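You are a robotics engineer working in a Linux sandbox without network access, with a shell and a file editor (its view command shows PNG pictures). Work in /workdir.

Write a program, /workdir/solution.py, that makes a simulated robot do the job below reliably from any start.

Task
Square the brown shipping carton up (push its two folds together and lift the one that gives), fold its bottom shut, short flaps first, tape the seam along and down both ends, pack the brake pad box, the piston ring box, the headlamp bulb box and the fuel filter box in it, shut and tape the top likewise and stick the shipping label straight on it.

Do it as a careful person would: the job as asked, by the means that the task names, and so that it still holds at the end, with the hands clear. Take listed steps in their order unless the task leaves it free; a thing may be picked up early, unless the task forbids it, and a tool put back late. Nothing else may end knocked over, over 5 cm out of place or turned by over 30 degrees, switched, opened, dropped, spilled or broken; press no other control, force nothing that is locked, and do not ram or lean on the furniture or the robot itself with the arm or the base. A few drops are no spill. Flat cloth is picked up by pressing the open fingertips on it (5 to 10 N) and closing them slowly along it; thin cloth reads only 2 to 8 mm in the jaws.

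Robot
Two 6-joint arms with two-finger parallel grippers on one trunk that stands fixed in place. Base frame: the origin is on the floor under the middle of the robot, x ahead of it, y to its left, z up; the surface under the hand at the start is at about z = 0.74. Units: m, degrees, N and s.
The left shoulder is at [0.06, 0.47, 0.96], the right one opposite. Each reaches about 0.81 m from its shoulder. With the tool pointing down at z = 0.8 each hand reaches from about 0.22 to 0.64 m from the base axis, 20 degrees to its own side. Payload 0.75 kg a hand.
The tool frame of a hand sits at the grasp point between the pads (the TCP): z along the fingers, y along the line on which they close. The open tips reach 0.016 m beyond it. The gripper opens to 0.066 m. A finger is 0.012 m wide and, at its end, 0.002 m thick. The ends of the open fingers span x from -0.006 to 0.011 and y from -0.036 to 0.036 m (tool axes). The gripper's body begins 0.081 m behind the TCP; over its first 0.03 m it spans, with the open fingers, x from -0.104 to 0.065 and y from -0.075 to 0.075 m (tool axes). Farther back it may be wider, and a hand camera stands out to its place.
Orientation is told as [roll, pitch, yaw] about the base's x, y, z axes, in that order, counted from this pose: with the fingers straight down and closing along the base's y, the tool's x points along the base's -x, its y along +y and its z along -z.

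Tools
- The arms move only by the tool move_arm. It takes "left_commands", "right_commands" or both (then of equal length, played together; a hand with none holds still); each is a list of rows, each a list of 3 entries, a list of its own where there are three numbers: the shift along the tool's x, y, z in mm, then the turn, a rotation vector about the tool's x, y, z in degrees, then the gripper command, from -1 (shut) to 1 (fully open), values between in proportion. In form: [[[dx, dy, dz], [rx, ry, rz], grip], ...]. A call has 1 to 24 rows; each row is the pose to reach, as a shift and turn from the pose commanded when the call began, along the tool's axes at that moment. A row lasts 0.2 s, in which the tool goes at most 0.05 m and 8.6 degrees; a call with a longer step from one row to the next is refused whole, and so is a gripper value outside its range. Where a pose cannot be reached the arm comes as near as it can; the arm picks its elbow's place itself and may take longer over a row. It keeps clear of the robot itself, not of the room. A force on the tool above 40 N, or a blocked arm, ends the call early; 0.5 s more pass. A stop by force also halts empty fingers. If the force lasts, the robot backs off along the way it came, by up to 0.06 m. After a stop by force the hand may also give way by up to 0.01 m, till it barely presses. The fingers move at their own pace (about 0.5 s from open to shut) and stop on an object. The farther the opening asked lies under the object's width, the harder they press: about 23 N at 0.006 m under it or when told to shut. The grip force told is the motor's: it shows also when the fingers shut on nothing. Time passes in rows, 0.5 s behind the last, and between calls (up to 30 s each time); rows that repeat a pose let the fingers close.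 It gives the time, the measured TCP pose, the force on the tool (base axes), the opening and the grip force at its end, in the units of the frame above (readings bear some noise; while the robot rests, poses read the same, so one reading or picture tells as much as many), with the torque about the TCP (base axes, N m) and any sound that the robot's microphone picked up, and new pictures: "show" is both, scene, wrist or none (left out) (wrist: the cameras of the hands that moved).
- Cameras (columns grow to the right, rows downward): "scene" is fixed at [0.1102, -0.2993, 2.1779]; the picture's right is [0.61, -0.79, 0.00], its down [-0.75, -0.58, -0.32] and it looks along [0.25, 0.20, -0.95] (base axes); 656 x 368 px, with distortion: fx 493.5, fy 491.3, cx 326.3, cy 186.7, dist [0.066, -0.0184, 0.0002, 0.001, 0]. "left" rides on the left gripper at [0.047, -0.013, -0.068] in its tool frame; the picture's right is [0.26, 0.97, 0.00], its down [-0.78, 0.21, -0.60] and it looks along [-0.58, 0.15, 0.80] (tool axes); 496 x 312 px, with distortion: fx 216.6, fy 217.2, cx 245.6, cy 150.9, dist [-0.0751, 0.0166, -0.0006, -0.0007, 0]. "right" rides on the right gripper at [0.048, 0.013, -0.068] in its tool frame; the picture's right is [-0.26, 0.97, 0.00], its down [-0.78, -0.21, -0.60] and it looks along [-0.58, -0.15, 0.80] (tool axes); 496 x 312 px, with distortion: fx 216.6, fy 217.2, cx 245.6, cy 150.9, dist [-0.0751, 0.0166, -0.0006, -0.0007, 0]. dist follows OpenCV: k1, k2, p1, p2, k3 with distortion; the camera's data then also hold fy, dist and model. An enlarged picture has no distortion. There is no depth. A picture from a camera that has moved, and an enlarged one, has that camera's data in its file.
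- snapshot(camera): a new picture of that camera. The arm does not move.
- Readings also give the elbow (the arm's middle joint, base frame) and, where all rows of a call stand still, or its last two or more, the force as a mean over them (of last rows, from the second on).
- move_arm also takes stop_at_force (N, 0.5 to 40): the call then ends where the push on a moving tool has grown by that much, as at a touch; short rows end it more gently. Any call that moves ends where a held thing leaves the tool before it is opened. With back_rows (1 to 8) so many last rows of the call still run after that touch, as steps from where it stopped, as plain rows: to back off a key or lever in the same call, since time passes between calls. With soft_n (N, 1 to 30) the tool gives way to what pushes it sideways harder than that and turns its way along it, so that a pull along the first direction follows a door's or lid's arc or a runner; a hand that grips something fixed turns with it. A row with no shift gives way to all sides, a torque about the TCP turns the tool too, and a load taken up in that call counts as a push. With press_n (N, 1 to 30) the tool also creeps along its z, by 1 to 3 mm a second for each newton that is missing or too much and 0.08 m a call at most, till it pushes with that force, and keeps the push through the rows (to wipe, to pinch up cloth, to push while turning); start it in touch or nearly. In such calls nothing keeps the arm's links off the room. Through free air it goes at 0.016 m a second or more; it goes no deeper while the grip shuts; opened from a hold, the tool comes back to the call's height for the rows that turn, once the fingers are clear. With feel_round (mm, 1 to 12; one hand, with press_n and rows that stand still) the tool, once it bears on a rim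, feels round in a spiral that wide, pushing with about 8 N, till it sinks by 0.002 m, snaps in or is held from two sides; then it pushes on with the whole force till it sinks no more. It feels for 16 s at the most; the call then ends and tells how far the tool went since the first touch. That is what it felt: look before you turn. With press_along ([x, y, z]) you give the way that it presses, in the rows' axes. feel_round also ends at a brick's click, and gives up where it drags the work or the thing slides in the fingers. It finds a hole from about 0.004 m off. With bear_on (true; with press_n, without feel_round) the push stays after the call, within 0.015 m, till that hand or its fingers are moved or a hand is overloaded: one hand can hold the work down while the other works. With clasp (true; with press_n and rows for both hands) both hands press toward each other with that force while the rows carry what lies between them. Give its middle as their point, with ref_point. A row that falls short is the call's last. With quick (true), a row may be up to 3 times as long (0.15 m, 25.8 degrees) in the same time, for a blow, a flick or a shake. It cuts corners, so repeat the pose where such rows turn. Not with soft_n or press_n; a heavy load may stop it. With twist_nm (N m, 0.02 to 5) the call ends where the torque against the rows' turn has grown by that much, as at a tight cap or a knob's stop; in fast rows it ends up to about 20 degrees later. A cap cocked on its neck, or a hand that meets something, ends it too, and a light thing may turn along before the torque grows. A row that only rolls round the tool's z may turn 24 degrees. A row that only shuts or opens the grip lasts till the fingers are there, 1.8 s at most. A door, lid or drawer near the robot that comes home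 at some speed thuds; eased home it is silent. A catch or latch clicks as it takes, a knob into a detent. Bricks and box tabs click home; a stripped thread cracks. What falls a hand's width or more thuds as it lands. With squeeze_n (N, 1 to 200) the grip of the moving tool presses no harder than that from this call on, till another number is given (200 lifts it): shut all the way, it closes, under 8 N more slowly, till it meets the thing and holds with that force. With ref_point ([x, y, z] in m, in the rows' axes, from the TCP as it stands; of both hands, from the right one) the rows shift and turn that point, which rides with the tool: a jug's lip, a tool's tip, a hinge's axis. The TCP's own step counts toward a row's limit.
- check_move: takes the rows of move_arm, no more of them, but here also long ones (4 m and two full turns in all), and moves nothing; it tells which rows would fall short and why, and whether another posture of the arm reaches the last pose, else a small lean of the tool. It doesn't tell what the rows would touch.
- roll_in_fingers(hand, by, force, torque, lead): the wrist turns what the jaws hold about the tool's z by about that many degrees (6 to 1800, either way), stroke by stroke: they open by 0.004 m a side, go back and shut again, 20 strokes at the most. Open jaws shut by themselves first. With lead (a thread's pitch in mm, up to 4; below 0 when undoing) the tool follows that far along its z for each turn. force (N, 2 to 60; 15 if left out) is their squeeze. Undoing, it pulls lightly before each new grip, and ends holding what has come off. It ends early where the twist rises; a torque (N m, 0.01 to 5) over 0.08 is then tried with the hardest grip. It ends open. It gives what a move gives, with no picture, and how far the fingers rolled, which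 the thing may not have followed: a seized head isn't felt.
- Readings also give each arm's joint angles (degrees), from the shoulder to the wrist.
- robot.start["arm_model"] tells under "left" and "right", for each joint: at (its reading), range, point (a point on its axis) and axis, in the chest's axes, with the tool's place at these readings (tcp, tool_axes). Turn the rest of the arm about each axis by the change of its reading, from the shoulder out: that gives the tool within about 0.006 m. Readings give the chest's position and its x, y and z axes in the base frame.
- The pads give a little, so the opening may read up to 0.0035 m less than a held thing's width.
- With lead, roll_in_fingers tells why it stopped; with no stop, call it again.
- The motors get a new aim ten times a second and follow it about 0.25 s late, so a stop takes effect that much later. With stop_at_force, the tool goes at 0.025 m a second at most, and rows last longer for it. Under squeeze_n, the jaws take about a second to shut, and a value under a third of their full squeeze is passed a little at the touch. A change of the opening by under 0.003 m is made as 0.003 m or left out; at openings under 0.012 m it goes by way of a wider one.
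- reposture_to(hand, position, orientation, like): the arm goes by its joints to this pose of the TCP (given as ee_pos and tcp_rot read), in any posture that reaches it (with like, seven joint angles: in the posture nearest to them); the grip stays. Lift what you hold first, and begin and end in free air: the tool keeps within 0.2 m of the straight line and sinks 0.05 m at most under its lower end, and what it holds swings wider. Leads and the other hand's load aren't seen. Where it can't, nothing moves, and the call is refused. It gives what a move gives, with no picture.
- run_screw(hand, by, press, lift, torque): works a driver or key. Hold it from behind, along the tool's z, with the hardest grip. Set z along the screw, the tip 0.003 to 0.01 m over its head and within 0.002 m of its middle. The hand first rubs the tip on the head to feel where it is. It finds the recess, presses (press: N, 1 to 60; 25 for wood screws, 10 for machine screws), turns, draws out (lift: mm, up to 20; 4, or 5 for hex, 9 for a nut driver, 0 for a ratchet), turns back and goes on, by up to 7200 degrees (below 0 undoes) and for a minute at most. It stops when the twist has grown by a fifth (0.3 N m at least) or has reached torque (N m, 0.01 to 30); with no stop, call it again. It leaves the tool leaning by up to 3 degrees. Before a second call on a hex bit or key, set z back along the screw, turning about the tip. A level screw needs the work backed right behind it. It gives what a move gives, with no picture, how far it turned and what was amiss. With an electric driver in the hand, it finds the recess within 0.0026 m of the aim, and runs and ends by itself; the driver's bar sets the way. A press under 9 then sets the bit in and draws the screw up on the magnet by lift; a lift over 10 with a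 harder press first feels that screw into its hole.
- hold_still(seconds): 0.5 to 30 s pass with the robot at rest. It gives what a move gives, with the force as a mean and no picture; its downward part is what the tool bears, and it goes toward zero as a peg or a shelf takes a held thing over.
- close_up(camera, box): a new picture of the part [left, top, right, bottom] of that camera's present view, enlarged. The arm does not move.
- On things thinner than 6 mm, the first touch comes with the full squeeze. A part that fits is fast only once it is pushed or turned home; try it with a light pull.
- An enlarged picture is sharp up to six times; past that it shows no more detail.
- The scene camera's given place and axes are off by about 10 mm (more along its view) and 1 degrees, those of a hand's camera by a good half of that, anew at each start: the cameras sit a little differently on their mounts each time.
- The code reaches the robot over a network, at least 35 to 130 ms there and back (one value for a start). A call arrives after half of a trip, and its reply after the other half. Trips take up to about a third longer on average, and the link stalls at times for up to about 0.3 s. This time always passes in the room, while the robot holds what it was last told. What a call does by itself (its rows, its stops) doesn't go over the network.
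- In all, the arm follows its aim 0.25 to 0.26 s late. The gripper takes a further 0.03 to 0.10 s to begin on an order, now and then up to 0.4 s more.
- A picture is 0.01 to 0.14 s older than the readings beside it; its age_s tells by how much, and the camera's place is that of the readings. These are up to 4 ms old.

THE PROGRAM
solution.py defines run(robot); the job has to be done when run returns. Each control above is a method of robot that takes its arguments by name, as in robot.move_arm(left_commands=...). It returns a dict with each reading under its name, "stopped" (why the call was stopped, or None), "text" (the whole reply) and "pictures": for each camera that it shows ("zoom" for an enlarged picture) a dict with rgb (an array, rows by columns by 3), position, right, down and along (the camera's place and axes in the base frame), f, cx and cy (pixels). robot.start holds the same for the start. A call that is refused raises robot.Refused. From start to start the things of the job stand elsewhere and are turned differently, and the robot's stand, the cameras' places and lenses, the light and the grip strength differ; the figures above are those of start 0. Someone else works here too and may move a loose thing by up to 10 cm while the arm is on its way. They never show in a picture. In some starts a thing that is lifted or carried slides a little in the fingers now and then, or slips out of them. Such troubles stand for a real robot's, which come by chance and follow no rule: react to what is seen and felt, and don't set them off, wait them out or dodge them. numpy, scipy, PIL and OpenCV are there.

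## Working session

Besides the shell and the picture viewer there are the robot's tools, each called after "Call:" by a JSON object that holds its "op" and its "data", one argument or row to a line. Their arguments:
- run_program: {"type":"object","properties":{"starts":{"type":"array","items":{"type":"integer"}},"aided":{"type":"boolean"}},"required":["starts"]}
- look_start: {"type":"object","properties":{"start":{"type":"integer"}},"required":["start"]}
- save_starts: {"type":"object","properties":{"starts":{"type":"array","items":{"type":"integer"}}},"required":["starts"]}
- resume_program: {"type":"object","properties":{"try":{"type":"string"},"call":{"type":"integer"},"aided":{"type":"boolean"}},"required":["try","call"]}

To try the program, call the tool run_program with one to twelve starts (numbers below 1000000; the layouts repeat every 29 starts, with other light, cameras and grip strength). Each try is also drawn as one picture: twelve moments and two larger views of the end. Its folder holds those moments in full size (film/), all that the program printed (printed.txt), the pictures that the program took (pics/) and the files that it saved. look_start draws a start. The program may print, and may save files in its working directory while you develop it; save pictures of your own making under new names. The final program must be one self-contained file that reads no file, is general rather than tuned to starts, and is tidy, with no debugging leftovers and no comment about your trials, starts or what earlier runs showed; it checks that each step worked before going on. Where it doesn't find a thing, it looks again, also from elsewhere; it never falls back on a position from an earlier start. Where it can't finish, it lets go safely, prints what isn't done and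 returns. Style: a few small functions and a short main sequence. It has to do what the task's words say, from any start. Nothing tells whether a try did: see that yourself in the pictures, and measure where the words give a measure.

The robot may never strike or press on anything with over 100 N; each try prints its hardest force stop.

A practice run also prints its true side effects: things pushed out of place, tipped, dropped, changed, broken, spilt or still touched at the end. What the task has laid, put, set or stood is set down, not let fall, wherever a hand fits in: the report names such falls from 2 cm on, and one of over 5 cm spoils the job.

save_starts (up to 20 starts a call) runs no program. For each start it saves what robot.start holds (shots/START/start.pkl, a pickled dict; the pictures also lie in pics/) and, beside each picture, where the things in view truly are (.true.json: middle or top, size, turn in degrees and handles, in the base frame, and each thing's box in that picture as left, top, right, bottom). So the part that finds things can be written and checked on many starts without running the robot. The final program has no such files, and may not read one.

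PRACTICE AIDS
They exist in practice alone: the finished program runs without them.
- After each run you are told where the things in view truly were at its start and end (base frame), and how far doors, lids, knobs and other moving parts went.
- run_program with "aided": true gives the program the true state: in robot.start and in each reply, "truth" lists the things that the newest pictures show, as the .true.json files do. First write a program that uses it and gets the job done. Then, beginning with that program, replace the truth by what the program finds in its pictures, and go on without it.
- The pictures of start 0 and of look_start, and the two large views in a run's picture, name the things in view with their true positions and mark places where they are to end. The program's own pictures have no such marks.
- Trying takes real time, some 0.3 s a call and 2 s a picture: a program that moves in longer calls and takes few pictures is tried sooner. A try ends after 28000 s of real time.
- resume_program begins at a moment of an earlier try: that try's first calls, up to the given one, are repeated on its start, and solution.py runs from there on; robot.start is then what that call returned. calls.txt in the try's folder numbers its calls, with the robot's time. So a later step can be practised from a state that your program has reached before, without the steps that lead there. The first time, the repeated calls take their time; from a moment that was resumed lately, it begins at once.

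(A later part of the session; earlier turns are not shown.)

```bash
cd /workdir; ls; wc -l src/*.py; cat src/core.py
```

```text
__pycache__
b.py
br.py
dry.py
dry2.py
e1.py
e10.py
e11.py
e12.py
e13.py
e14.py
e15.py
e16.py
e17.py
e18.py
e19.py
e2.py
e20.py
e21.py
e3.py
e4.py
e5.py
e6.py
e7.py
e8.py
e9.py
k1.py
k2.py
lay.py
lg.sh
lib.py
mk.sh
mont.py
pics
rect.py
rooms.py
runs
shots
solution.py
src
start0
v
x1.py
x2.py
x3.py
  310 src/core.py
  138 src/dev.py
  208 src/job.py
   52 src/things.py
  708 total
"""Squares up a shipping carton, tapes its bottom, packs it, tapes its top and labels it.

Lengths are in metres, angles in degrees and poses are 4 x 4 matrices in the base frame.
A hand's pose is that of the point between its fingertips.
"""
from dataclasses import dataclass, replace
from itertools import groupby, product

import cv2
import numpy as np
from numpy.linalg import inv, norm
from scipy.spatial.transform import Rotation

X, Y, Z = np.eye(3)
LEFT, RIGHT = 'left', 'right'
SIDE = {LEFT: 1, RIGHT: -1}
SHUT, OPEN = -1.0, 1.0
TABLE = 0.74
DOWN = np.diag([-1.0, 1.0, -1.0])


class Trouble(Exception):
    """A step did not go as it should."""


# ---------------------------------------------------------------- geometry

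def vec(*values):
    return np.array(values, float)


def unit(v):
    return v / norm(v)


def heading(az):
    return vec(np.cos(np.radians(az)), np.sin(np.radians(az)), 0)


def azimuth(v):
    return np.degrees(np.arctan2(v[1], v[0]))


def wrapped(angle, period=360):
    return (angle + period / 2) % period - period / 2


def turn(axis, angle):
    return cv2.Rodrigues(unit(axis) * np.radians(angle))[0]


def turn_vector(rotation):
    return Rotation.from_matrix(rotation).as_rotvec(degrees=True)


def lean(az, tilt, roll=0):
    """Fingers `tilt` off straight down toward `az`; with no roll they close level, camera below."""
    return turn(Z, az) @ turn(Y, -tilt) @ DOWN @ turn(Z, roll)


def pose(point, rotation=np.eye(3)):
    frame = np.eye(4)
    frame[:3, :3], frame[:3, 3] = rotation, point
    return frame


def at(frame, points):
    return np.asarray(points, float) @ frame[:3, :3].T + frame[:3, 3]


def shifted(frame, shift):
    return pose(frame[:3, 3] + shift, frame[:3, :3])


def backed(frame, distance):
    return shifted(frame, -distance * frame[:3, 2])


def blend(a, b, share):
    rotation = cv2.Rodrigues(np.radians(turn_vector(a[:3, :3].T @ b[:3, :3])) * share)[0]
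    return pose(a[:3, 3] + share * (b[:3, 3] - a[:3, 3]), a[:3, :3] @ rotation)


def apart(a, b):
    return norm(a[:3, 3] - b[:3, 3]), norm(turn_vector(a[:3, :3].T @ b[:3, :3]))


def sweep(first, last, step=10):
    return np.linspace(first, last, int(abs(last - first) / step) + 2)


def box_distance(points, frame, half):
    beyond = np.abs(at(inv(frame), points)) - half
    return norm(np.maximum(beyond, 0), axis=-1) + np.minimum(beyond.max(-1), 0)


# ---------------------------------------------------------------- the arms

SHOULDER = {hand: vec(0.06, 0.47 * side, 0.96) for hand, side in SIDE.items()}
UPPER_ARM, FOREARM, HAND, TIP, REACH = vec(0.06, 0, 0.3), 0.3, 0.216, 0.016, 0.595
LOWEST, HIGHEST = vec(-175, -104, 2, -175, -105, -175), vec(175, 70, 178, 175, 126, 175)
STIFFNESS = vec(80, 210, 210, 25, 80, 8)  # N m per radian
SAG = 0.006
HAND_BALLS = np.array([(0, y, z, r) for y, z, r in ((0, -0.16, 0.04), (0, -0.216, 0.04))]
                      + [(0, s * y, z, r) for s in (-1, 1) for y, z, r in
                         ((0.03, -0.008, 0.008), (0.03, -0.055, 0.02), (0.055, -0.118, 0.028))]
                      + [(-0.08, 0, -0.115, 0.028), (0.04, 0, -0.115, 0.028)])


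def joint_frames(hand, joints):
    """Each joint's axis and a point on it, and the hand's pose."""
    roll = -SIDE[hand] * Z
    point, rotation, axes, points = SHOULDER[hand], np.eye(3), [], []
    links = (0 * Z, UPPER_ARM, FOREARM * Z, 0 * Z, 0 * Z, HAND * Z)
    for angle, axis, link in zip(joints, (roll, Y, Y, roll, Y, roll), links):
        axes.append(rotation @ axis)
        points.append(point)
        rotation = rotation @ turn(axis, angle)
        point = point + rotation @ link
    return np.array(axes), np.array(points), pose(point, rotation)


def arm_balls(hand, joints):
    """Centres and radii of balls that fill the arm."""
    _, points, frame = joint_frames(hand, joints)
    links = np.vstack([np.linspace(points[k], points[k + 1], 6) for k in (1, 2)])
    return np.vstack([links, at(frame, HAND_BALLS[:, :3])]), np.r_[[0.045] * len(links), HAND_BALLS[:, 3]]


def postures(hand, frame):
    """Both sets of joint angles that give this pose."""
    side, upper = SIDE[hand], norm(UPPER_ARM)
    wrist = frame[:3, 3] - HAND * frame[:3, 2] - SHOULDER[hand]
    span = min(norm(wrist), upper + FOREARM - 1e-6)
    rise = np.arctan2(norm(wrist[:2]), wrist[2]) - np.arccos((upper ** 2 + span ** 2 - FOREARM ** 2) / (2 * upper * span))
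    bend = np.arccos((span ** 2 - upper ** 2 - FOREARM ** 2) / (2 * upper * FOREARM))
    crank = np.arctan2(UPPER_ARM[0], UPPER_ARM[2])
    arm = vec(-side * azimuth(wrist), np.degrees(rise - crank), np.degrees(bend + crank))
    rest = (turn(Z, azimuth(wrist)) @ turn(Y, arm[1] + arm[2])).T @ frame[:3, :3]
    first, last = -side * azimuth(rest[:, 2]), -side * azimuth(rest[2] * vec(-1, 1, 1))
    pitch = np.degrees(np.arccos(np.clip(rest[2, 2], -1, 1)))
    return np.r_[arm, first, pitch, last], np.r_[arm, wrapped(first + 180), -pitch, wrapped(last + 180)]


def following(hand, frame, joints):
    """The posture for this pose that a smooth move from these joint angles ends in."""
    return joints + min((wrapped(other - joints) for other in postures(hand, frame)), key=norm)


def joint_room(hand, path, joints):
    """How far the joints stay from their limits along a path begun in this posture."""
    room = np.inf
    for a, b in zip(path[:1] + path, path):
        for share in np.linspace(0, 1, int(apart(a, b)[1] / 15) + 2)[1:]:
            joints = following(hand, blend(a, b, share), joints)
            room = min(room, *(joints - LOWEST), *(HIGHEST - joints))
    return room


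def within_reach(hand, frame):
    """The pose, leant about the fingertips toward the shoulder as far as the arm's length and swing call for."""
    axis, best, least = np.cross(SHOULDER[hand] - frame[:3, 3], frame[:3, 2]), frame, np.inf
    for angle in range(60):
        leant = pose(frame[:3, 3], turn(axis, angle) @ frame[:3, :3])
        stretch = norm(backed(leant, HAND)[:3, 3] - SHOULDER[hand]) - REACH
        excess = 1000 * max(stretch, 0) + max(postures(hand, leant)[0][1] + 4 - HIGHEST[1], 0)
        if excess >= least:
            break
        best, least = leant, excess
    return best


def raised(joints, angle):
    """The posture lifted at the shoulder, but not so far that the wrist comes over it."""
    wrist = turn(Y, joints[1]) @ (UPPER_ARM + turn(Y, joints[2]) @ Z * FOREARM)
    return joints - vec(0, np.clip(np.degrees(np.arctan2(wrist[0], wrist[2])) - 25, 0, angle), 0, 0, 0, 0)


def between(route):
    """Postures a few degrees apart along a way through these."""
    return route[:1] + [joints for a, b in zip(route, route[1:])
                        for joints in np.linspace(a, b, int(np.ceil(np.abs(b - a).max() / 6)) + 1)[1:]]


class Arms:
    """Moves the hands along paths of poses and keeps track of what they were told."""

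    def __init__(self, robot):
        self.robot, self.reading, self.heard = robot, robot.start, ''
        self.grips = {hand: OPEN for hand in SIDE}
        self.aim = {hand: self.pose(hand) for hand in SIDE}
        self.lag = {hand: SAG * Z for hand in SIDE}
        self.obstacles = {}

    def pose(self, hand):
        rotation = Rotation.from_euler('xyz', self.reading[hand + '_tcp_rot'], degrees=True).as_matrix()
        return backed(pose(self.reading[hand + '_ee_pos'], rotation @ DOWN), -TIP)

    def joints(self, hand):
        return np.delete(self.reading[hand + '_joint angles'], 2).astype(float)

    def opening(self, hand):
        return self.reading[hand + '_finger_gap']

    def goal(self, hand):
        return shifted(self.aim[hand], -self.lag[hand])

    def call(self, name, hands, **arguments):
        self.reading = getattr(self.robot, name)(**arguments)
        self.heard += ' '.join(line for line in self.reading['text'].splitlines() if line.startswith('heard'))
        if self.reading['stopped']:
            self.aim.update({hand: self.pose(hand) for hand in hands})
            raise Trouble(self.reading['stopped'])

    def play(self, rows):
        """Sends one pose for each row and hand."""
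        for first in range(0, len(next(iter(rows.values()))), 24):
            commands = {}
            for hand, frames in rows.items():
                start = inv(backed(self.aim[hand], TIP))
                steps = [start @ backed(frame, TIP) for frame in frames[first:first + 24]]
                commands[hand + '_commands'] = [
                    [(1000 * step[:3, 3]).tolist(), turn_vector(step[:3, :3]).tolist(), self.grips[hand]] for step in steps]
                self.aim[hand] = frames[first:first + 24][-1]
            self.call('move_arm', rows, **commands)

    def move(self, paths, speed=0.15, spin=35):
        """Follows a pose or a list of poses for each hand named; two lists go in step."""
        paths = {hand: [self.aim[hand]] + [within_reach(hand, shifted(frame, self.lag[hand]))
                                           for frame in np.reshape(path, (-1, 4, 4))] for hand, path in paths.items()}
        rows = {hand: [] for hand in paths}
        for k in range(1, len(next(iter(paths.values())))):
            seconds = max(max(np.divide(apart(path[k - 1], path[k]), (speed, spin))) for path in paths.values())
            count = max(1, int(np.ceil(seconds / 0.2)))
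            for hand, path in paths.items():
                rows[hand] += [blend(path[k - 1], path[k], (row + 1) / count) for row in range(count)]
        self.play(rows)

    def shift(self, shifts, speed=0.15):
        self.move({hand: shifted(self.goal(hand), shift) for hand, shift in shifts.items()}, speed)

    def reach(self, paths, speed=0.12, tolerance=0.002):
        """Moves through free air and then makes up for the sag and friction of the joints."""
        self.move(paths, speed)
        goals = {hand: self.goal(hand) for hand in paths}
        for _ in range(3):
            errors = {hand: goal[:3, 3] - self.pose(hand)[:3, 3] for hand, goal in goals.items()}
            errors = {hand: error for hand, error in errors.items() if norm(error) > tolerance}
            if not errors:
                break
            for hand, error in errors.items():
                self.lag[hand] = np.clip(self.lag[hand] + 0.8 * error, (-0.015, -0.015, -0.001), (0.015, 0.015, 0.025))
            self.move({hand: goals[hand] for hand in errors})

    def pushing(self, hand, frame, force):
        """The pose to aim for so that the soft joints push with this force at `frame`."""
        axes, points, _ = joint_frames(hand, following(hand, frame, self.joints(hand)))
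        levers = np.cross(axes, frame[:3, 3] - points)
        give = levers @ force / STIFFNESS
        return pose(frame[:3, 3] + give @ levers, cv2.Rodrigues(give @ axes)[0] @ frame[:3, :3])

    def grip(self, grips, rows=3):
        self.grips.update({hand: float(grip) for hand, grip in grips.items()})
        self.play({hand: [self.aim[hand]] * rows for hand in grips})

    def clearance(self, hand, route):
        """The least room between the arm and its surroundings on a way through these postures."""
        centres, radii = (np.concatenate(part) for part in zip(*(arm_balls(hand, joints) for joints in between(route))))
        other = LEFT if hand == RIGHT else RIGHT
        others, other_radii = arm_balls(other, self.joints(other))
        room = [box_distance(centres, *box) for box in self.obstacles.values()]
        room.append((norm(centres[:, None] - others, axis=-1) - other_radii).min(1))
        return (np.min(room, axis=0) - radii).min()

    def reposture(self, hand, joints):
        frame = joint_frames(hand, joints)[2]
        angles = Rotation.from_matrix(frame[:3, :3] @ DOWN).as_euler('xyz', degrees=True)
        try:
            self.call('reposture_to', [hand], hand=hand, position=backed(frame, TIP)[:3, 3].tolist(),
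                      orientation=angles.tolist(), like=np.insert(joints, 2, 0).tolist())
        except self.robot.Refused as refusal:
            raise Trouble(str(refusal))
        self.aim[hand] = frame

    def swing(self, hand, goal):
        """Goes by the joints to a posture, lifting the arm over what lies between."""
        start = self.joints(hand)
        if np.allclose(start, goal):
            return
        enough = min(0.04, self.clearance(hand, [start]), self.clearance(hand, [goal])) - 0.004
        best, room = None, -np.inf
        for up, down in sorted(product((0, 12, 25, 40, 60), repeat=2), key=sum):
            route = [start, raised(start, up), raised(goal, down), goal]
            if room < enough and (found := self.clearance(hand, route)) > room:
                best, room = route, found
        self.lag[hand] = SAG * Z
        # Rows cannot steer the wrist where it is straight, so that stretch is left to the joints.
        for straight, stretch in groupby(between(best)[1:], key=lambda joints: abs(joints[4]) < 15):
            stretch = list(stretch)
            if straight:
                for joints in stretch[::-6][::-1]:
                    self.reposture(hand, joints)
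            else:
                self.move({hand: [joint_frames(hand, joints)[2] for joints in stretch]}, 0.24, 42)

    def travel(self, hand, *path):
        """Goes to the start of a path, in the posture from which all of it can be followed."""
        path = [within_reach(hand, frame) for frame in path]
        self.swing(hand, max(postures(hand, path[0]), key=lambda joints: min(joint_room(hand, path, joints), 12)
                             - 0.01 * norm(joints - self.joints(hand))))
```

```bash
cd /workdir; cat src/things.py src/job.py src/dev.py; cat b.py
```

```text
# ---------------------------------------------------------------- the things

# For each flap: the way out from the carton's middle, and the hinge's distance and height from it.
NEAR, FAR, RIGHT_FLAP, LEFT_FLAP = range(4)
HINGES = ((-X, 0.122, 0.047), (X, 0.122, 0.047), (-Y, 0.087, 0.051), (Y, 0.087, 0.051))
FLAP, FACE, FLOOR = 0.086, 0.053, -0.045
BOARD = TABLE + 0.009
GOODS = {'headlamp bulb box': vec(0.078, 0.04, 0.04), 'fuel filter box': vec(0.088, 0.038, 0.038),
         'brake pad box': vec(0.085, 0.052, 0.03), 'piston ring box': vec(0.075, 0.055, 0.022)}
# The gun's frame lies in its roller, with x from the handle to the roller and z up when it lies on its side.
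GUN_HANDLE = vec(-0.234, 0.035, 0)


@dataclass(frozen=True)
class Carton:
    """The carton, with the end that is worked on up or, when it lies, toward the robot."""
    x: float
    y: float
    az: float
    shear: float = 90
    lying: bool = False
    based: bool = False  # whether the other end is shut
    flaps: tuple = (0, 0, 0, 0)

    @property
    def level(self):
        """The frame in its middle with x along the seam and z up."""
        height = 0.004 + 0.085 * np.sin(np.radians(self.shear)) if self.lying else FACE if self.based else 0.137
        return pose(vec(self.x, self.y, TABLE + height), turn(Z, self.az))

    @property
    def frame(self):
        """The frame in its middle with x along the seam and z toward the end that is worked on."""
        return self.level @ pose(0 * Z, turn(X, -90 * self.lying))

    def point(self, along, across, up):
        return at(self.level, (along, across, up))

    def on_flap(self, flap, angle, radius, off=0.0):
        """A point this far from a flap's hinge and `off` its outer face, were it folded by this angle."""
        out, distance, height = HINGES[flap]
        along, across = (turn(np.cross(out, Z), angle) @ vector for vector in (Z, out))
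        return at(self.frame, distance * out + height * Z + radius * along + off * across)

    def bounds(self):
        skew, spread = np.radians(self.shear), FLAP * np.sin(np.radians(max(0, -min(self.flaps))))
        top = FACE + (0 if min(self.flaps) > 85 else FLAP)
        bottom = FACE + (0 if self.based else FLAP)
        return (backed(self.frame, (bottom - top) / 2),
                vec(0.124 + 0.085 * abs(np.cos(skew)), 0.004 + 0.085 * np.sin(skew) + spread, (top + bottom) / 2))


# ---------------------------------------------------------------- the job

class Job:
    """The robot and what is known of its things."""

    def __init__(self, robot):
        self.arms, self.sight = Arms(robot), Sight(robot)
        self.carton = self.place = self.gun_home = self.label = None
        self.arms.obstacles = {'table and boards': (pose(vec(0, 0, TABLE)), vec(2, 2, 0.07)),
                               'stand': (pose(vec(-0.1, 0, TABLE)), vec(0.27, 0.6, 0.1)),
                               'back of the table': (pose(vec(0.9, 0, TABLE)), vec(0.2, 1, 0.25))}

    def clear_view(self, frame, half, hands=SIDE):
        """Swings arms aside until they hide nothing of this box from the scene camera."""
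        points = at(frame, half * np.array(list(product((-1, 0, 1), repeat=3))))
        for hand in hands:
            now = self.arms.joints(hand)
            choices = [raised(now, up) - vec(out, 0, 0, 0, 0, 0) for out in range(0, int(now[0]) + 80, 12) for up in (0, 15, 35)]
            choices = [now] + [joints for joints in choices if self.arms.clearance(hand, [joints]) > 0.04]
            self.arms.swing(hand, min(choices, key=lambda joints: self.sight.hidden(points, *arm_balls(hand, joints)).sum()))

    def expect(self, **changes):
        self.carton = replace(self.carton, **changes)
        self.arms.obstacles['carton'] = self.carton.bounds()

    def look(self, hands=SIDE):
        """Measures the carton anew."""
        frame, half = self.carton.bounds()
        self.clear_view(frame, half + 0.01, hands)
        self.carton = self.sight.carton(self.carton)
        self.expect()
        return self.carton


def until(done, action, what, tries=3):
    """Repeats an action until its check passes."""
    for _ in range(tries):
        if done():
            return
        try:
            action()
        except Trouble as trouble:
            print(f'Trying again to {what}: {trouble}')
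    if not done():
        raise Trouble(f'could not {what}')


def work_place(gun):
    """A place on the table beside the tape board that both arms reach, side on to the left shoulder."""
    handle = at(gun, GUN_HANDLE)
    places = [vec(x, y, 0.96) for x in np.arange(max(0.35, handle[0] - 0.015), 0.5, 0.005)
              for y in handle[1] - np.arange(0.235, 0.37, 0.005)]
    best = min(places, key=lambda place: 3 * abs(norm(place - SHOULDER[LEFT]) - 0.555) + 2 * abs(place[0] - 0.39))
    return dict(x=best[0], y=best[1], az=max(36, azimuth(best - SHOULDER[LEFT]) + 95))


def survey(job):
    job.clear_view(pose(vec(0.47, 0.1, TABLE)), vec(0.15, 0.45, 0.02))
    job.carton, job.gun_home, job.label = job.sight.flat_carton(), job.sight.gun(), job.sight.label()
    job.place = work_place(job.gun_home)
    job.expect()


def open_out(job):
    """Pushes the two folds together and lifts the right one.

    A flat carton is opened part way with the flanks of the shut fingers. From there on the open
    right hand cups its fold, and takes it well past square, since the card springs back.
    """
    arms, carton = job.arms, job.carton
    along, start, flat = heading(carton.az), min(carton.shear, 85), carton.shear < 22
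    first_fold = vec(carton.x, carton.y, TABLE) + along * (0.124 + 0.085 * np.cos(np.radians(carton.shear)))
    first_room = GUN_HANDLE[1] - at(inv(job.gun_home), first_fold)[1]

    def room(shear):
        """The left fold's distance from the tape gun, which the left wall needs to lean over."""
        return first_room if flat else np.interp(shear, (start, 92), (first_room, max(first_room, 0.23)))

    def left_fold(shear):
        return first_fold - along * (room(shear) - first_room)

    def wall(shear):
        return Z * np.sin(np.radians(shear)) - along * np.cos(np.radians(shear))

    def left(shear, push=0 * Z, rock=0):
        tilt = np.interp(room(shear), (0.14, 0.2), (8, 38)) if not flat else 8 + rock
        return arms.pushing(LEFT, pose(left_fold(shear), lean(carton.az + 180, tilt, -90)), push)

    def right(shear, push=0 * Z):
        fold = left_fold(shear) - 0.244 * along + 0.172 * wall(shear) + 0.008 * Z
        if flat:
            return arms.pushing(RIGHT, pose(fold - 0.007 * along - 0.014 * Z, lean(carton.az, 7, 90)), push)
        point = fold + along * (0.031 + 0.025 / np.tan(np.radians(max(shear, 68)))) - 0.012 * Z
        return arms.pushing(RIGHT, pose(point, lean(carton.az, 22, 90)), push)

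    def squeezed(shear, share=1.0, rock=0):
        push = share * np.interp(shear, (25, 45, 60, 90), (18, 11, 8, 6)) * unit(0.24 * along - 0.17 * wall(shear))
        return {LEFT: left(shear, -push * (1, 1, 0) - 3 * Z, rock), RIGHT: right(shear, push)}

    arms.grip({LEFT: SHUT, RIGHT: SHUT if flat else OPEN}, 1)
    ready = {LEFT: shifted(left(start), 0.014 * along), RIGHT: shifted(right(start), -along * (0.008 if flat else 0.022))}
    arms.travel(LEFT, shifted(ready[LEFT], 0.1 * Z), left(90))
    arms.travel(RIGHT, shifted(ready[RIGHT], 0.08 * Z), right(70), right(70 if flat else 140))
    arms.reach(lifted(ready, 0.02))
    arms.move({LEFT: shifted(ready[LEFT], -0.003 * Z), RIGHT: ready[RIGHT]}, 0.04)
    arms.move(together([squeezed(start, 0.5), squeezed(start)]), 0.06)
    if flat:
        # The card gives when the finger's flank lies square on the left fold, so the hand rocks through that angle.
        arms.move(together([lifted(squeezed(start + 4, rock=rock), 0.042) for rock in (0, 25, 10)]), 0.05, 12)
    arms.move(together([squeezed(shear) for shear in sweep(max(start, 26), 72 if flat else 92, 8)]), 0.05, 15)
    if flat:
        arms.move(together([squeezed(55, 0.4), {LEFT: ready[LEFT], RIGHT: right(35)}]), 0.05)
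        arms.shift({LEFT: 0.12 * Z, RIGHT: 0.05 * Z - 0.04 * along})
        job.expect(shear=40, x=carton.x + 0.02 * along[0], y=carton.y + 0.02 * along[1])
        return
    arms.move({RIGHT: right(92, -9 * Z)}, 0.04)
    arms.move({LEFT: [shifted(left(92), 0.03 * along + 0.02 * Z), shifted(left(92), 0.16 * along + 0.14 * Z)]})
    arms.move({RIGHT: [right(shear, -9 * wall(shear)) for shear in (*sweep(100, 145), *sweep(135, 100))]}, 0.05)
    arms.move({RIGHT: [right(88), shifted(right(88), 0.01 * Z - 0.03 * along), shifted(right(88), 0.07 * Z - 0.04 * along)]}, 0.05)
    middle = left_fold(92) - 0.124 * along
    job.expect(x=middle[0], y=middle[1], shear=90)


def square_up(job):
    until(lambda: abs(job.look().shear - 90) < 7, lambda: open_out(job), 'square the carton up', tries=3)


def turn_up(job):
    """Pinches a short flap of the lying carton and stands it at the work place, that end up."""
    arms, carton = job.arms, job.carton
    goal = replace(carton, lying=False, **job.place)
    pinch = pose(carton.on_flap(NEAR, carton.flaps[NEAR], FLAP - 0.03))
    pinch = inv(carton.frame) @ pose(pinch[:3, 3] + 0.02 * Z, lean(carton.az - 90, 45))
    lifted, above = shifted(carton.frame, 0.06 * Z), shifted(goal.frame, 0.04 * Z)
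    way = [shifted(blend(lifted, above, share), 0.045 * np.sin(np.pi * share) * Z) @ pinch for share in np.linspace(0, 1, 9)]
    arms.grip({RIGHT: 0.4}, 1)
    arms.travel(RIGHT, backed(carton.frame @ pinch, 0.08), *way)
    arms.reach({RIGHT: backed(carton.frame @ pinch, 0.055)})
    arms.reach({RIGHT: carton.frame @ pinch}, 0.08)
    arms.grip({RIGHT: SHUT})
    arms.move({RIGHT: way}, 0.1, 30)
    arms.move({RIGHT: shifted(goal.frame @ pinch, 0.003 * Z)}, 0.04)
    arms.grip({RIGHT: 0.2})
    arms.move({RIGHT: backed(arms.goal(RIGHT), 0.08)})
    job.expect(lying=False, **job.place)


def stand_up(job):
    until(lambda: not job.look().lying, lambda: turn_up(job), 'stand the carton up')


def on_long_flaps(carton, angle, radius=0.06):
    return {LEFT: pose(carton.on_flap(LEFT_FLAP, angle, radius), lean(carton.az - 90, 30, 0)),
            RIGHT: pose(carton.on_flap(RIGHT_FLAP, angle, radius), lean(carton.az + 35, 45, 0))}


def together(steps):
    return {hand: [step[hand] for step in steps] for hand in SIDE}


def lifted(frames, height):
    return {hand: shifted(frame, height * Z) for hand, frame in frames.items()}


def sweep_flaps(job, steps, grip, lift=0.07):
    """Lowers both hands to the first of these pairs of poses and takes them through the rest."""
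    arms = job.arms
    arms.grip({LEFT: grip, RIGHT: grip}, 1)
    for hand, path in together(steps).items():
        arms.travel(hand, shifted(path[0], lift * Z), *path)
    arms.reach(steps[0])
    arms.move(together(steps[1:]), 0.08)


def bend_out(job):
    """Bends both long flaps outward, to make room for a hand between them."""
    carton = job.carton
    start = max(carton.flaps[2:]) + 25
    sweep_flaps(job, [on_long_flaps(carton, angle, 0.055) for angle in sweep(start, -50)], SHUT)
    job.arms.move(together([on_long_flaps(carton, -20, 0.07), lifted(on_long_flaps(carton, 0, 0.07), 0.06)]), 0.1)
    job.expect(flaps=(*carton.flaps[:2], -22, -22))


def spread(job):
    until(lambda: max(job.look().flaps[2:]) < -12, lambda: bend_out(job), 'spread the long flaps')


def bend_in(job):
    """Pushes both short flaps in at once, so that the carton stays put, and on until they spring back level."""
    carton = job.carton

    def hands(angle):
        tilt = np.interp(angle, (110, 165), (22, 4))
        return {LEFT: pose(carton.on_flap(FAR, angle, 0.055, 0.008), lean(carton.az + 180, tilt, 180)),
                RIGHT: pose(carton.on_flap(NEAR, angle, 0.055, 0.013), lean(carton.az, tilt))}

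    sweep_flaps(job, [hands(angle) for angle in sweep(min(carton.flaps[:2]) - 15, 170)], 0.4)
    job.arms.move(together([hands(120), hands(90), lifted(hands(90), 0.13)]), 0.1)
    job.expect(flaps=(90, 90, *carton.flaps[2:]))


def fold_short_flaps(job):
    until(lambda: min(job.look().flaps[:2]) > 85, lambda: bend_in(job), 'fold the short flaps')


STEPS = (survey, square_up, stand_up, spread, fold_short_flaps)


# ================================================================ development shim (not in the final program)
import pickle, base64, builtins, traceback, time
from PIL import Image
np.set_printoptions(precision=3, suppress=True, linewidth=220)
TRUTH, FRESH, DEV = {}, {}, dict(n=0, step='', shots=0)
def log(*a):
    with open('log.txt', 'a') as f: builtins.print(*a, file=f)
print = log

class Spy:
    """Wraps the robot: counts calls, keeps the truth, saves pictures."""
    def __init__(s, robot): s.robot, s.start, s.Refused = robot, robot.start, robot.Refused; s.note(robot.start)
    def note(s, r):
        if 'left_ee_pos' in r: DEV['last'] = {k: v for k, v in r.items() if k != 'pictures'}
        if r.get('truth') and r.get('pictures'):
            FRESH.clear(); FRESH.update({t['name'].replace('brown shipping carton ', ''): t for t in r['truth']}); TRUTH.update(FRESH)
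        return r
    def __getattr__(s, name):
        def f(**k):
            DEV['n'] += 1
            try: r = s.note(getattr(s.robot, name)(**k))
            except s.Refused as e: log('   REFUSED', DEV['n'], name, str(e)[:300]); raise
            extra = [l for l in r.get('text', '').split('\n') if not l.startswith(('left', 'right', 'chest', 'time_s', 'stops so')) and l.strip()]
            if extra and name not in ('snapshot', 'close_up') and not all(l.startswith('heard') for l in extra) or extra and DEV['step'] in VERBOSE and name == 'move_arm': log('   NOTE', DEV['n'], ' | '.join(extra)[:300])
            return r
        return f

def native():
    """Carton from the truth: frame (x to left wall, y to back wall, z to top), shear, flap angles."""
    s = TRUTH['left wall']['now']
    for k in ('back wall', 'right wall', 'left wall'):
        if k in FRESH: s = 180 - FRESH[k]['now'] if k == 'back wall' else FRESH[k]['now']
    e = vec(-np.cos(np.radians(s)), np.sin(np.radians(s)), 0); o = vec(e[1], -e[0], 0)
    mid = {'left': .12 * X + .002 * o, 'right': -.12 * X - .002 * o, 'back': .085 * e + .002 * Y, 'front': -.085 * e - .002 * Y}
    A, B = [], []
    for src in (FRESH, TRUTH):
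        for w, p in mid.items():
            if w + ' wall' in src: A.append(p); B.append(src[w + ' wall']['centre'])
            for end, sg in (('top', 1), ('bottom', -1)):
                if f'{w} {end} flap' in src: A.append(p + sg * Z * (.047 if w in ('left', 'right') else .051)); B.append(src[f'{w} {end} flap']['pivot'])
        if len(A) >= 4: break
    A, B = np.array(A), np.array(B)
    R = Rotation.align_vectors(B - B.mean(0), A - A.mean(0))[0].as_matrix()
    return pose(B.mean(0) - R @ A.mean(0), R), s

def true_carton(based):
    N, s = native(); end = 'top' if based else 'bottom'
    lying = abs(N[2, 2]) < .7
    up = N[:3, 2] * (1 if based else -1)
    if not lying and up[2] < 0: end = 'bottom' if based else 'top'; up = -up
    sx = 1 if N[:3, 0] @ heading(60) > 0 else -1
    x = N[:3, 0] * sx; sy = 1 if np.cross(up, x) @ N[:3, 1] > 0 else -1
    names = ('right', 'left')[::sx] + ('front', 'back')[::sy]
    fl = tuple(TRUTH.get(f'{w} {end} flap', {}).get('now', 0) for w in names)
    DEV['tilt'] = round(np.degrees(np.arcsin(abs(N[2, 2])) if lying else np.arccos(min(1, abs(N[2, 2])))), 1); DEV['z'] = N[2, 3].round(3)
    return Carton(N[0, 3], N[1, 3], azimuth(x), s if sx * sy < 0 else 180 - s, lying, based and end == 'top', fl)

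def true_gun(y=Y):
    if 'red tape gun' not in TRUTH:
        t = TRUTH['shipping label']; L = pose(vec(*t['centre'][:2], .778), turn(Z, t['yaw'] + 90)); return L @ pose(vec(-.155, -.164, 0) - GUN_HANDLE)
    t = TRUTH['red tape gun']; h = np.array(t['handles'][0]); d = unit(np.array(t['centre']) - h)
    z = unit(np.cross(d, y)); R = np.column_stack([d, np.cross(z, d), z]) @ turn(Z, -10.25)
    return pose(h - R @ GUN_HANDLE, R)

def show(c): return f'({c.x:.3f},{c.y:.3f},{DEV.get("z")}) az {c.az:.0f} sh {c.shear:.0f} {"lying" if c.lying else "up"} tilt {DEV.get("tilt")} fl {np.round(c.flaps).astype(int)}'

class TruthSight:
    def __init__(s, robot): s.robot = robot; s.view = robot.snapshot(camera='scene')['pictures']['scene']
    def hidden(s, points, centres, radii):
        eye = s.view['position']; d = points - eye; L = norm(d, axis=1); d /= L[:, None]
        t = np.clip(d @ (centres - eye).T, 0, L[:, None])
        return (norm(eye + d[:, None] * t[..., None] - centres, axis=-1) < radii + .02).any(1)
    def shot(s, tag, centre=None, size=.3):
        p = s.robot.snapshot(camera='scene')['pictures']['scene']; fresh = dict(FRESH); out = dict(scene=p)
        if centre is not None and SAVE:
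            d = centre - p['position']; u = vec(d @ p['right'], d @ p['down']) / (d @ p['along']) * p['f'] + (p['cx'], p['cy']); r = size / norm(d) * p['f']
            H, W = p['rgb'].shape[:2]
            out['zoom'] = s.robot.close_up(camera='scene', box=[int(max(0, u[0] - r)), int(max(0, u[1] - r * .75)), int(min(W, u[0] + r)), int(min(H, u[1] + r * .75))])['pictures']['zoom']
            FRESH.update(fresh)
        if SAVE:
            name = f'{DEV["n"]:04d}_{DEV["step"]}_{tag}'; Image.fromarray(out.get('zoom', p)['rgb']).save(name + '.png')
            pickle.dump(dict(out, truth=dict(TRUTH), fresh=dict(FRESH), last=DEV['last']), open(name + '.pkl', 'wb'))
    def carton(s, guess):
        s.shot('carton', guess.level[:3, 3]); c = true_carton(guess.based); log(DEV['n'], 'look', show(c)); return c
    def flat_carton(s): s.shot('flat'); return true_carton(False)
    def gun(s): s.shot('gun'); return true_gun()
    def label(s):
        t = TRUTH['shipping label']; return pose(t['centre'], turn(Z, t['yaw'] + 90))
if 'Sight' not in globals() or USE_TRUTH: Sight = TruthSight

def probe(arms, tag=''):
    job = DEV['job']
    if 'DRY' in globals(): return
    arms.robot.snapshot(camera='scene'); c = true_carton(job.carton.based); S = inv(c.level); r = arms.reading
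    hands = [f'{h[0].upper()} {(at(S, arms.pose(h)[:3, 3]) * 1000).round().astype(int)} F{(S[:3, :3] @ r[h + "_ft_force"]).round().astype(int)} g{arms.opening(h) * 1000:.0f}' for h in SIDE]
    log(' ', DEV['n'], tag, *hands, show(c), *([DEV['extra'](arms, c)] if DEV.get('extra') else []))

_play = Arms.play
def play(s, rows):
    if DEV['step'] not in VERBOSE or 'DRY' in globals(): return _play(s, rows)
    n = len(next(iter(rows.values())))
    for k in range(0, n, CHUNK):
        try: _play(s, {h: f[k:k + CHUNK] for h, f in rows.items()})
        finally:
            if not DEV.get('quiet'): probe(s)
Arms.play = play
_reach = Arms.reach
def reach(s, *a, **k):
    DEV['quiet'] = True
    try: _reach(s, *a, **k)
    finally: DEV['quiet'] = False
    if DEV['step'] in VERBOSE: probe(s, 'reached')
Arms.reach = reach
_swing = Arms.swing
def swing(s, *a, **k):
    DEV['quiet'] = True
    try: _swing(s, *a, **k)
    finally: DEV['quiet'] = False
Arms.swing = swing

def run(robot):
    robot = Spy(robot); job = DEV['job'] = Job(robot); first = 0
    if 'STATE' in globals():
        st = pickle.loads(base64.b64decode(STATE)); first = st['k']; DEV['n'] += st['n']
        job.__dict__.update(st['job']); job.arms.__dict__.update(st['arms']); TRUTH.update({**st['truth'], **TRUTH})
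        if job.carton: job.carton = Carton(**job.carton)
        if 'sight' in st and not USE_TRUTH: job.sight.__dict__.update(st['sight'])
    for k, step in list(enumerate(STEPS + (None,)))[first:]:
        j = {a: b for a, b in job.__dict__.items() if a not in ('arms', 'sight')}
        if job.carton: j['carton'] = dict(job.carton.__dict__)
        with open('state.pkl', 'ab') as f: pickle.dump(dict(k=k, n=DEV['n'], job=j, truth=dict(TRUTH), q={h: job.arms.joints(h) for h in SIDE}, arms={a: b for a, b in job.arms.__dict__.items() if a not in ('robot', 'reading')}, sight={a: b for a, b in job.sight.__dict__.items() if a not in ('robot', 'arms', 'view')}), f)
        if step is None or k > LAST: break
        DEV['step'] = step.__name__; log(f'== {k} {step.__name__} call {DEV["n"]} t={job.arms.reading["time_s"]}')
        try: step(job)
        except Exception: log(traceback.format_exc()[-400:]); break
    log('== end call', DEV['n'], 't', job.arms.reading['time_s'])
#!/usr/bin/env python3
"""Builds solution.py for development: b.py [-r RUN[:START] STEP] [-l LAST] [-v step,step] [-c CHUNK] [-s] [-p] [-x extra.py]"""
import argparse, glob, pickle, base64, os
a = argparse.ArgumentParser(); a.add_argument('-r', nargs=2); a.add_argument('-l', type=int, default=99); a.add_argument('-v', default=''); a.add_argument('-c', type=int, default=24)
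a.add_argument('-s', action='store_true'); a.add_argument('-p', action='store_true'); a.add_argument('-x'); a.add_argument('-o', default='solution.py'); a = a.parse_args()
R = lambda f: open('/workdir/src/' + f).read() if os.path.exists('/workdir/src/' + f) else ''
head = f'\nVERBOSE, CHUNK, LAST, SAVE, USE_TRUTH = {a.v.split(",")!r}, {a.c}, {a.l}, {a.s}, {not a.p}\n'
if a.r:
    d = glob.glob(f'/workdir/runs/{int(a.r[0]):03d}_*')[0]; f = open(d + '/state.pkl', 'rb'); got = None
    while True:
        try: s = pickle.load(f)
        except EOFError: break
        if s['k'] == int(a.r[1]): got = s
    head += 'STATE = ' + repr(base64.b64encode(pickle.dumps(got))) + '\n'; print('resume', os.path.basename(d), 'call', got['n'])
open('/workdir/' + a.o, 'w').write(R('core.py') + R('things.py') + R('see.py') + R('job.py') + head + R('dev.py') + (open(a.x).read() if a.x else ''))
```

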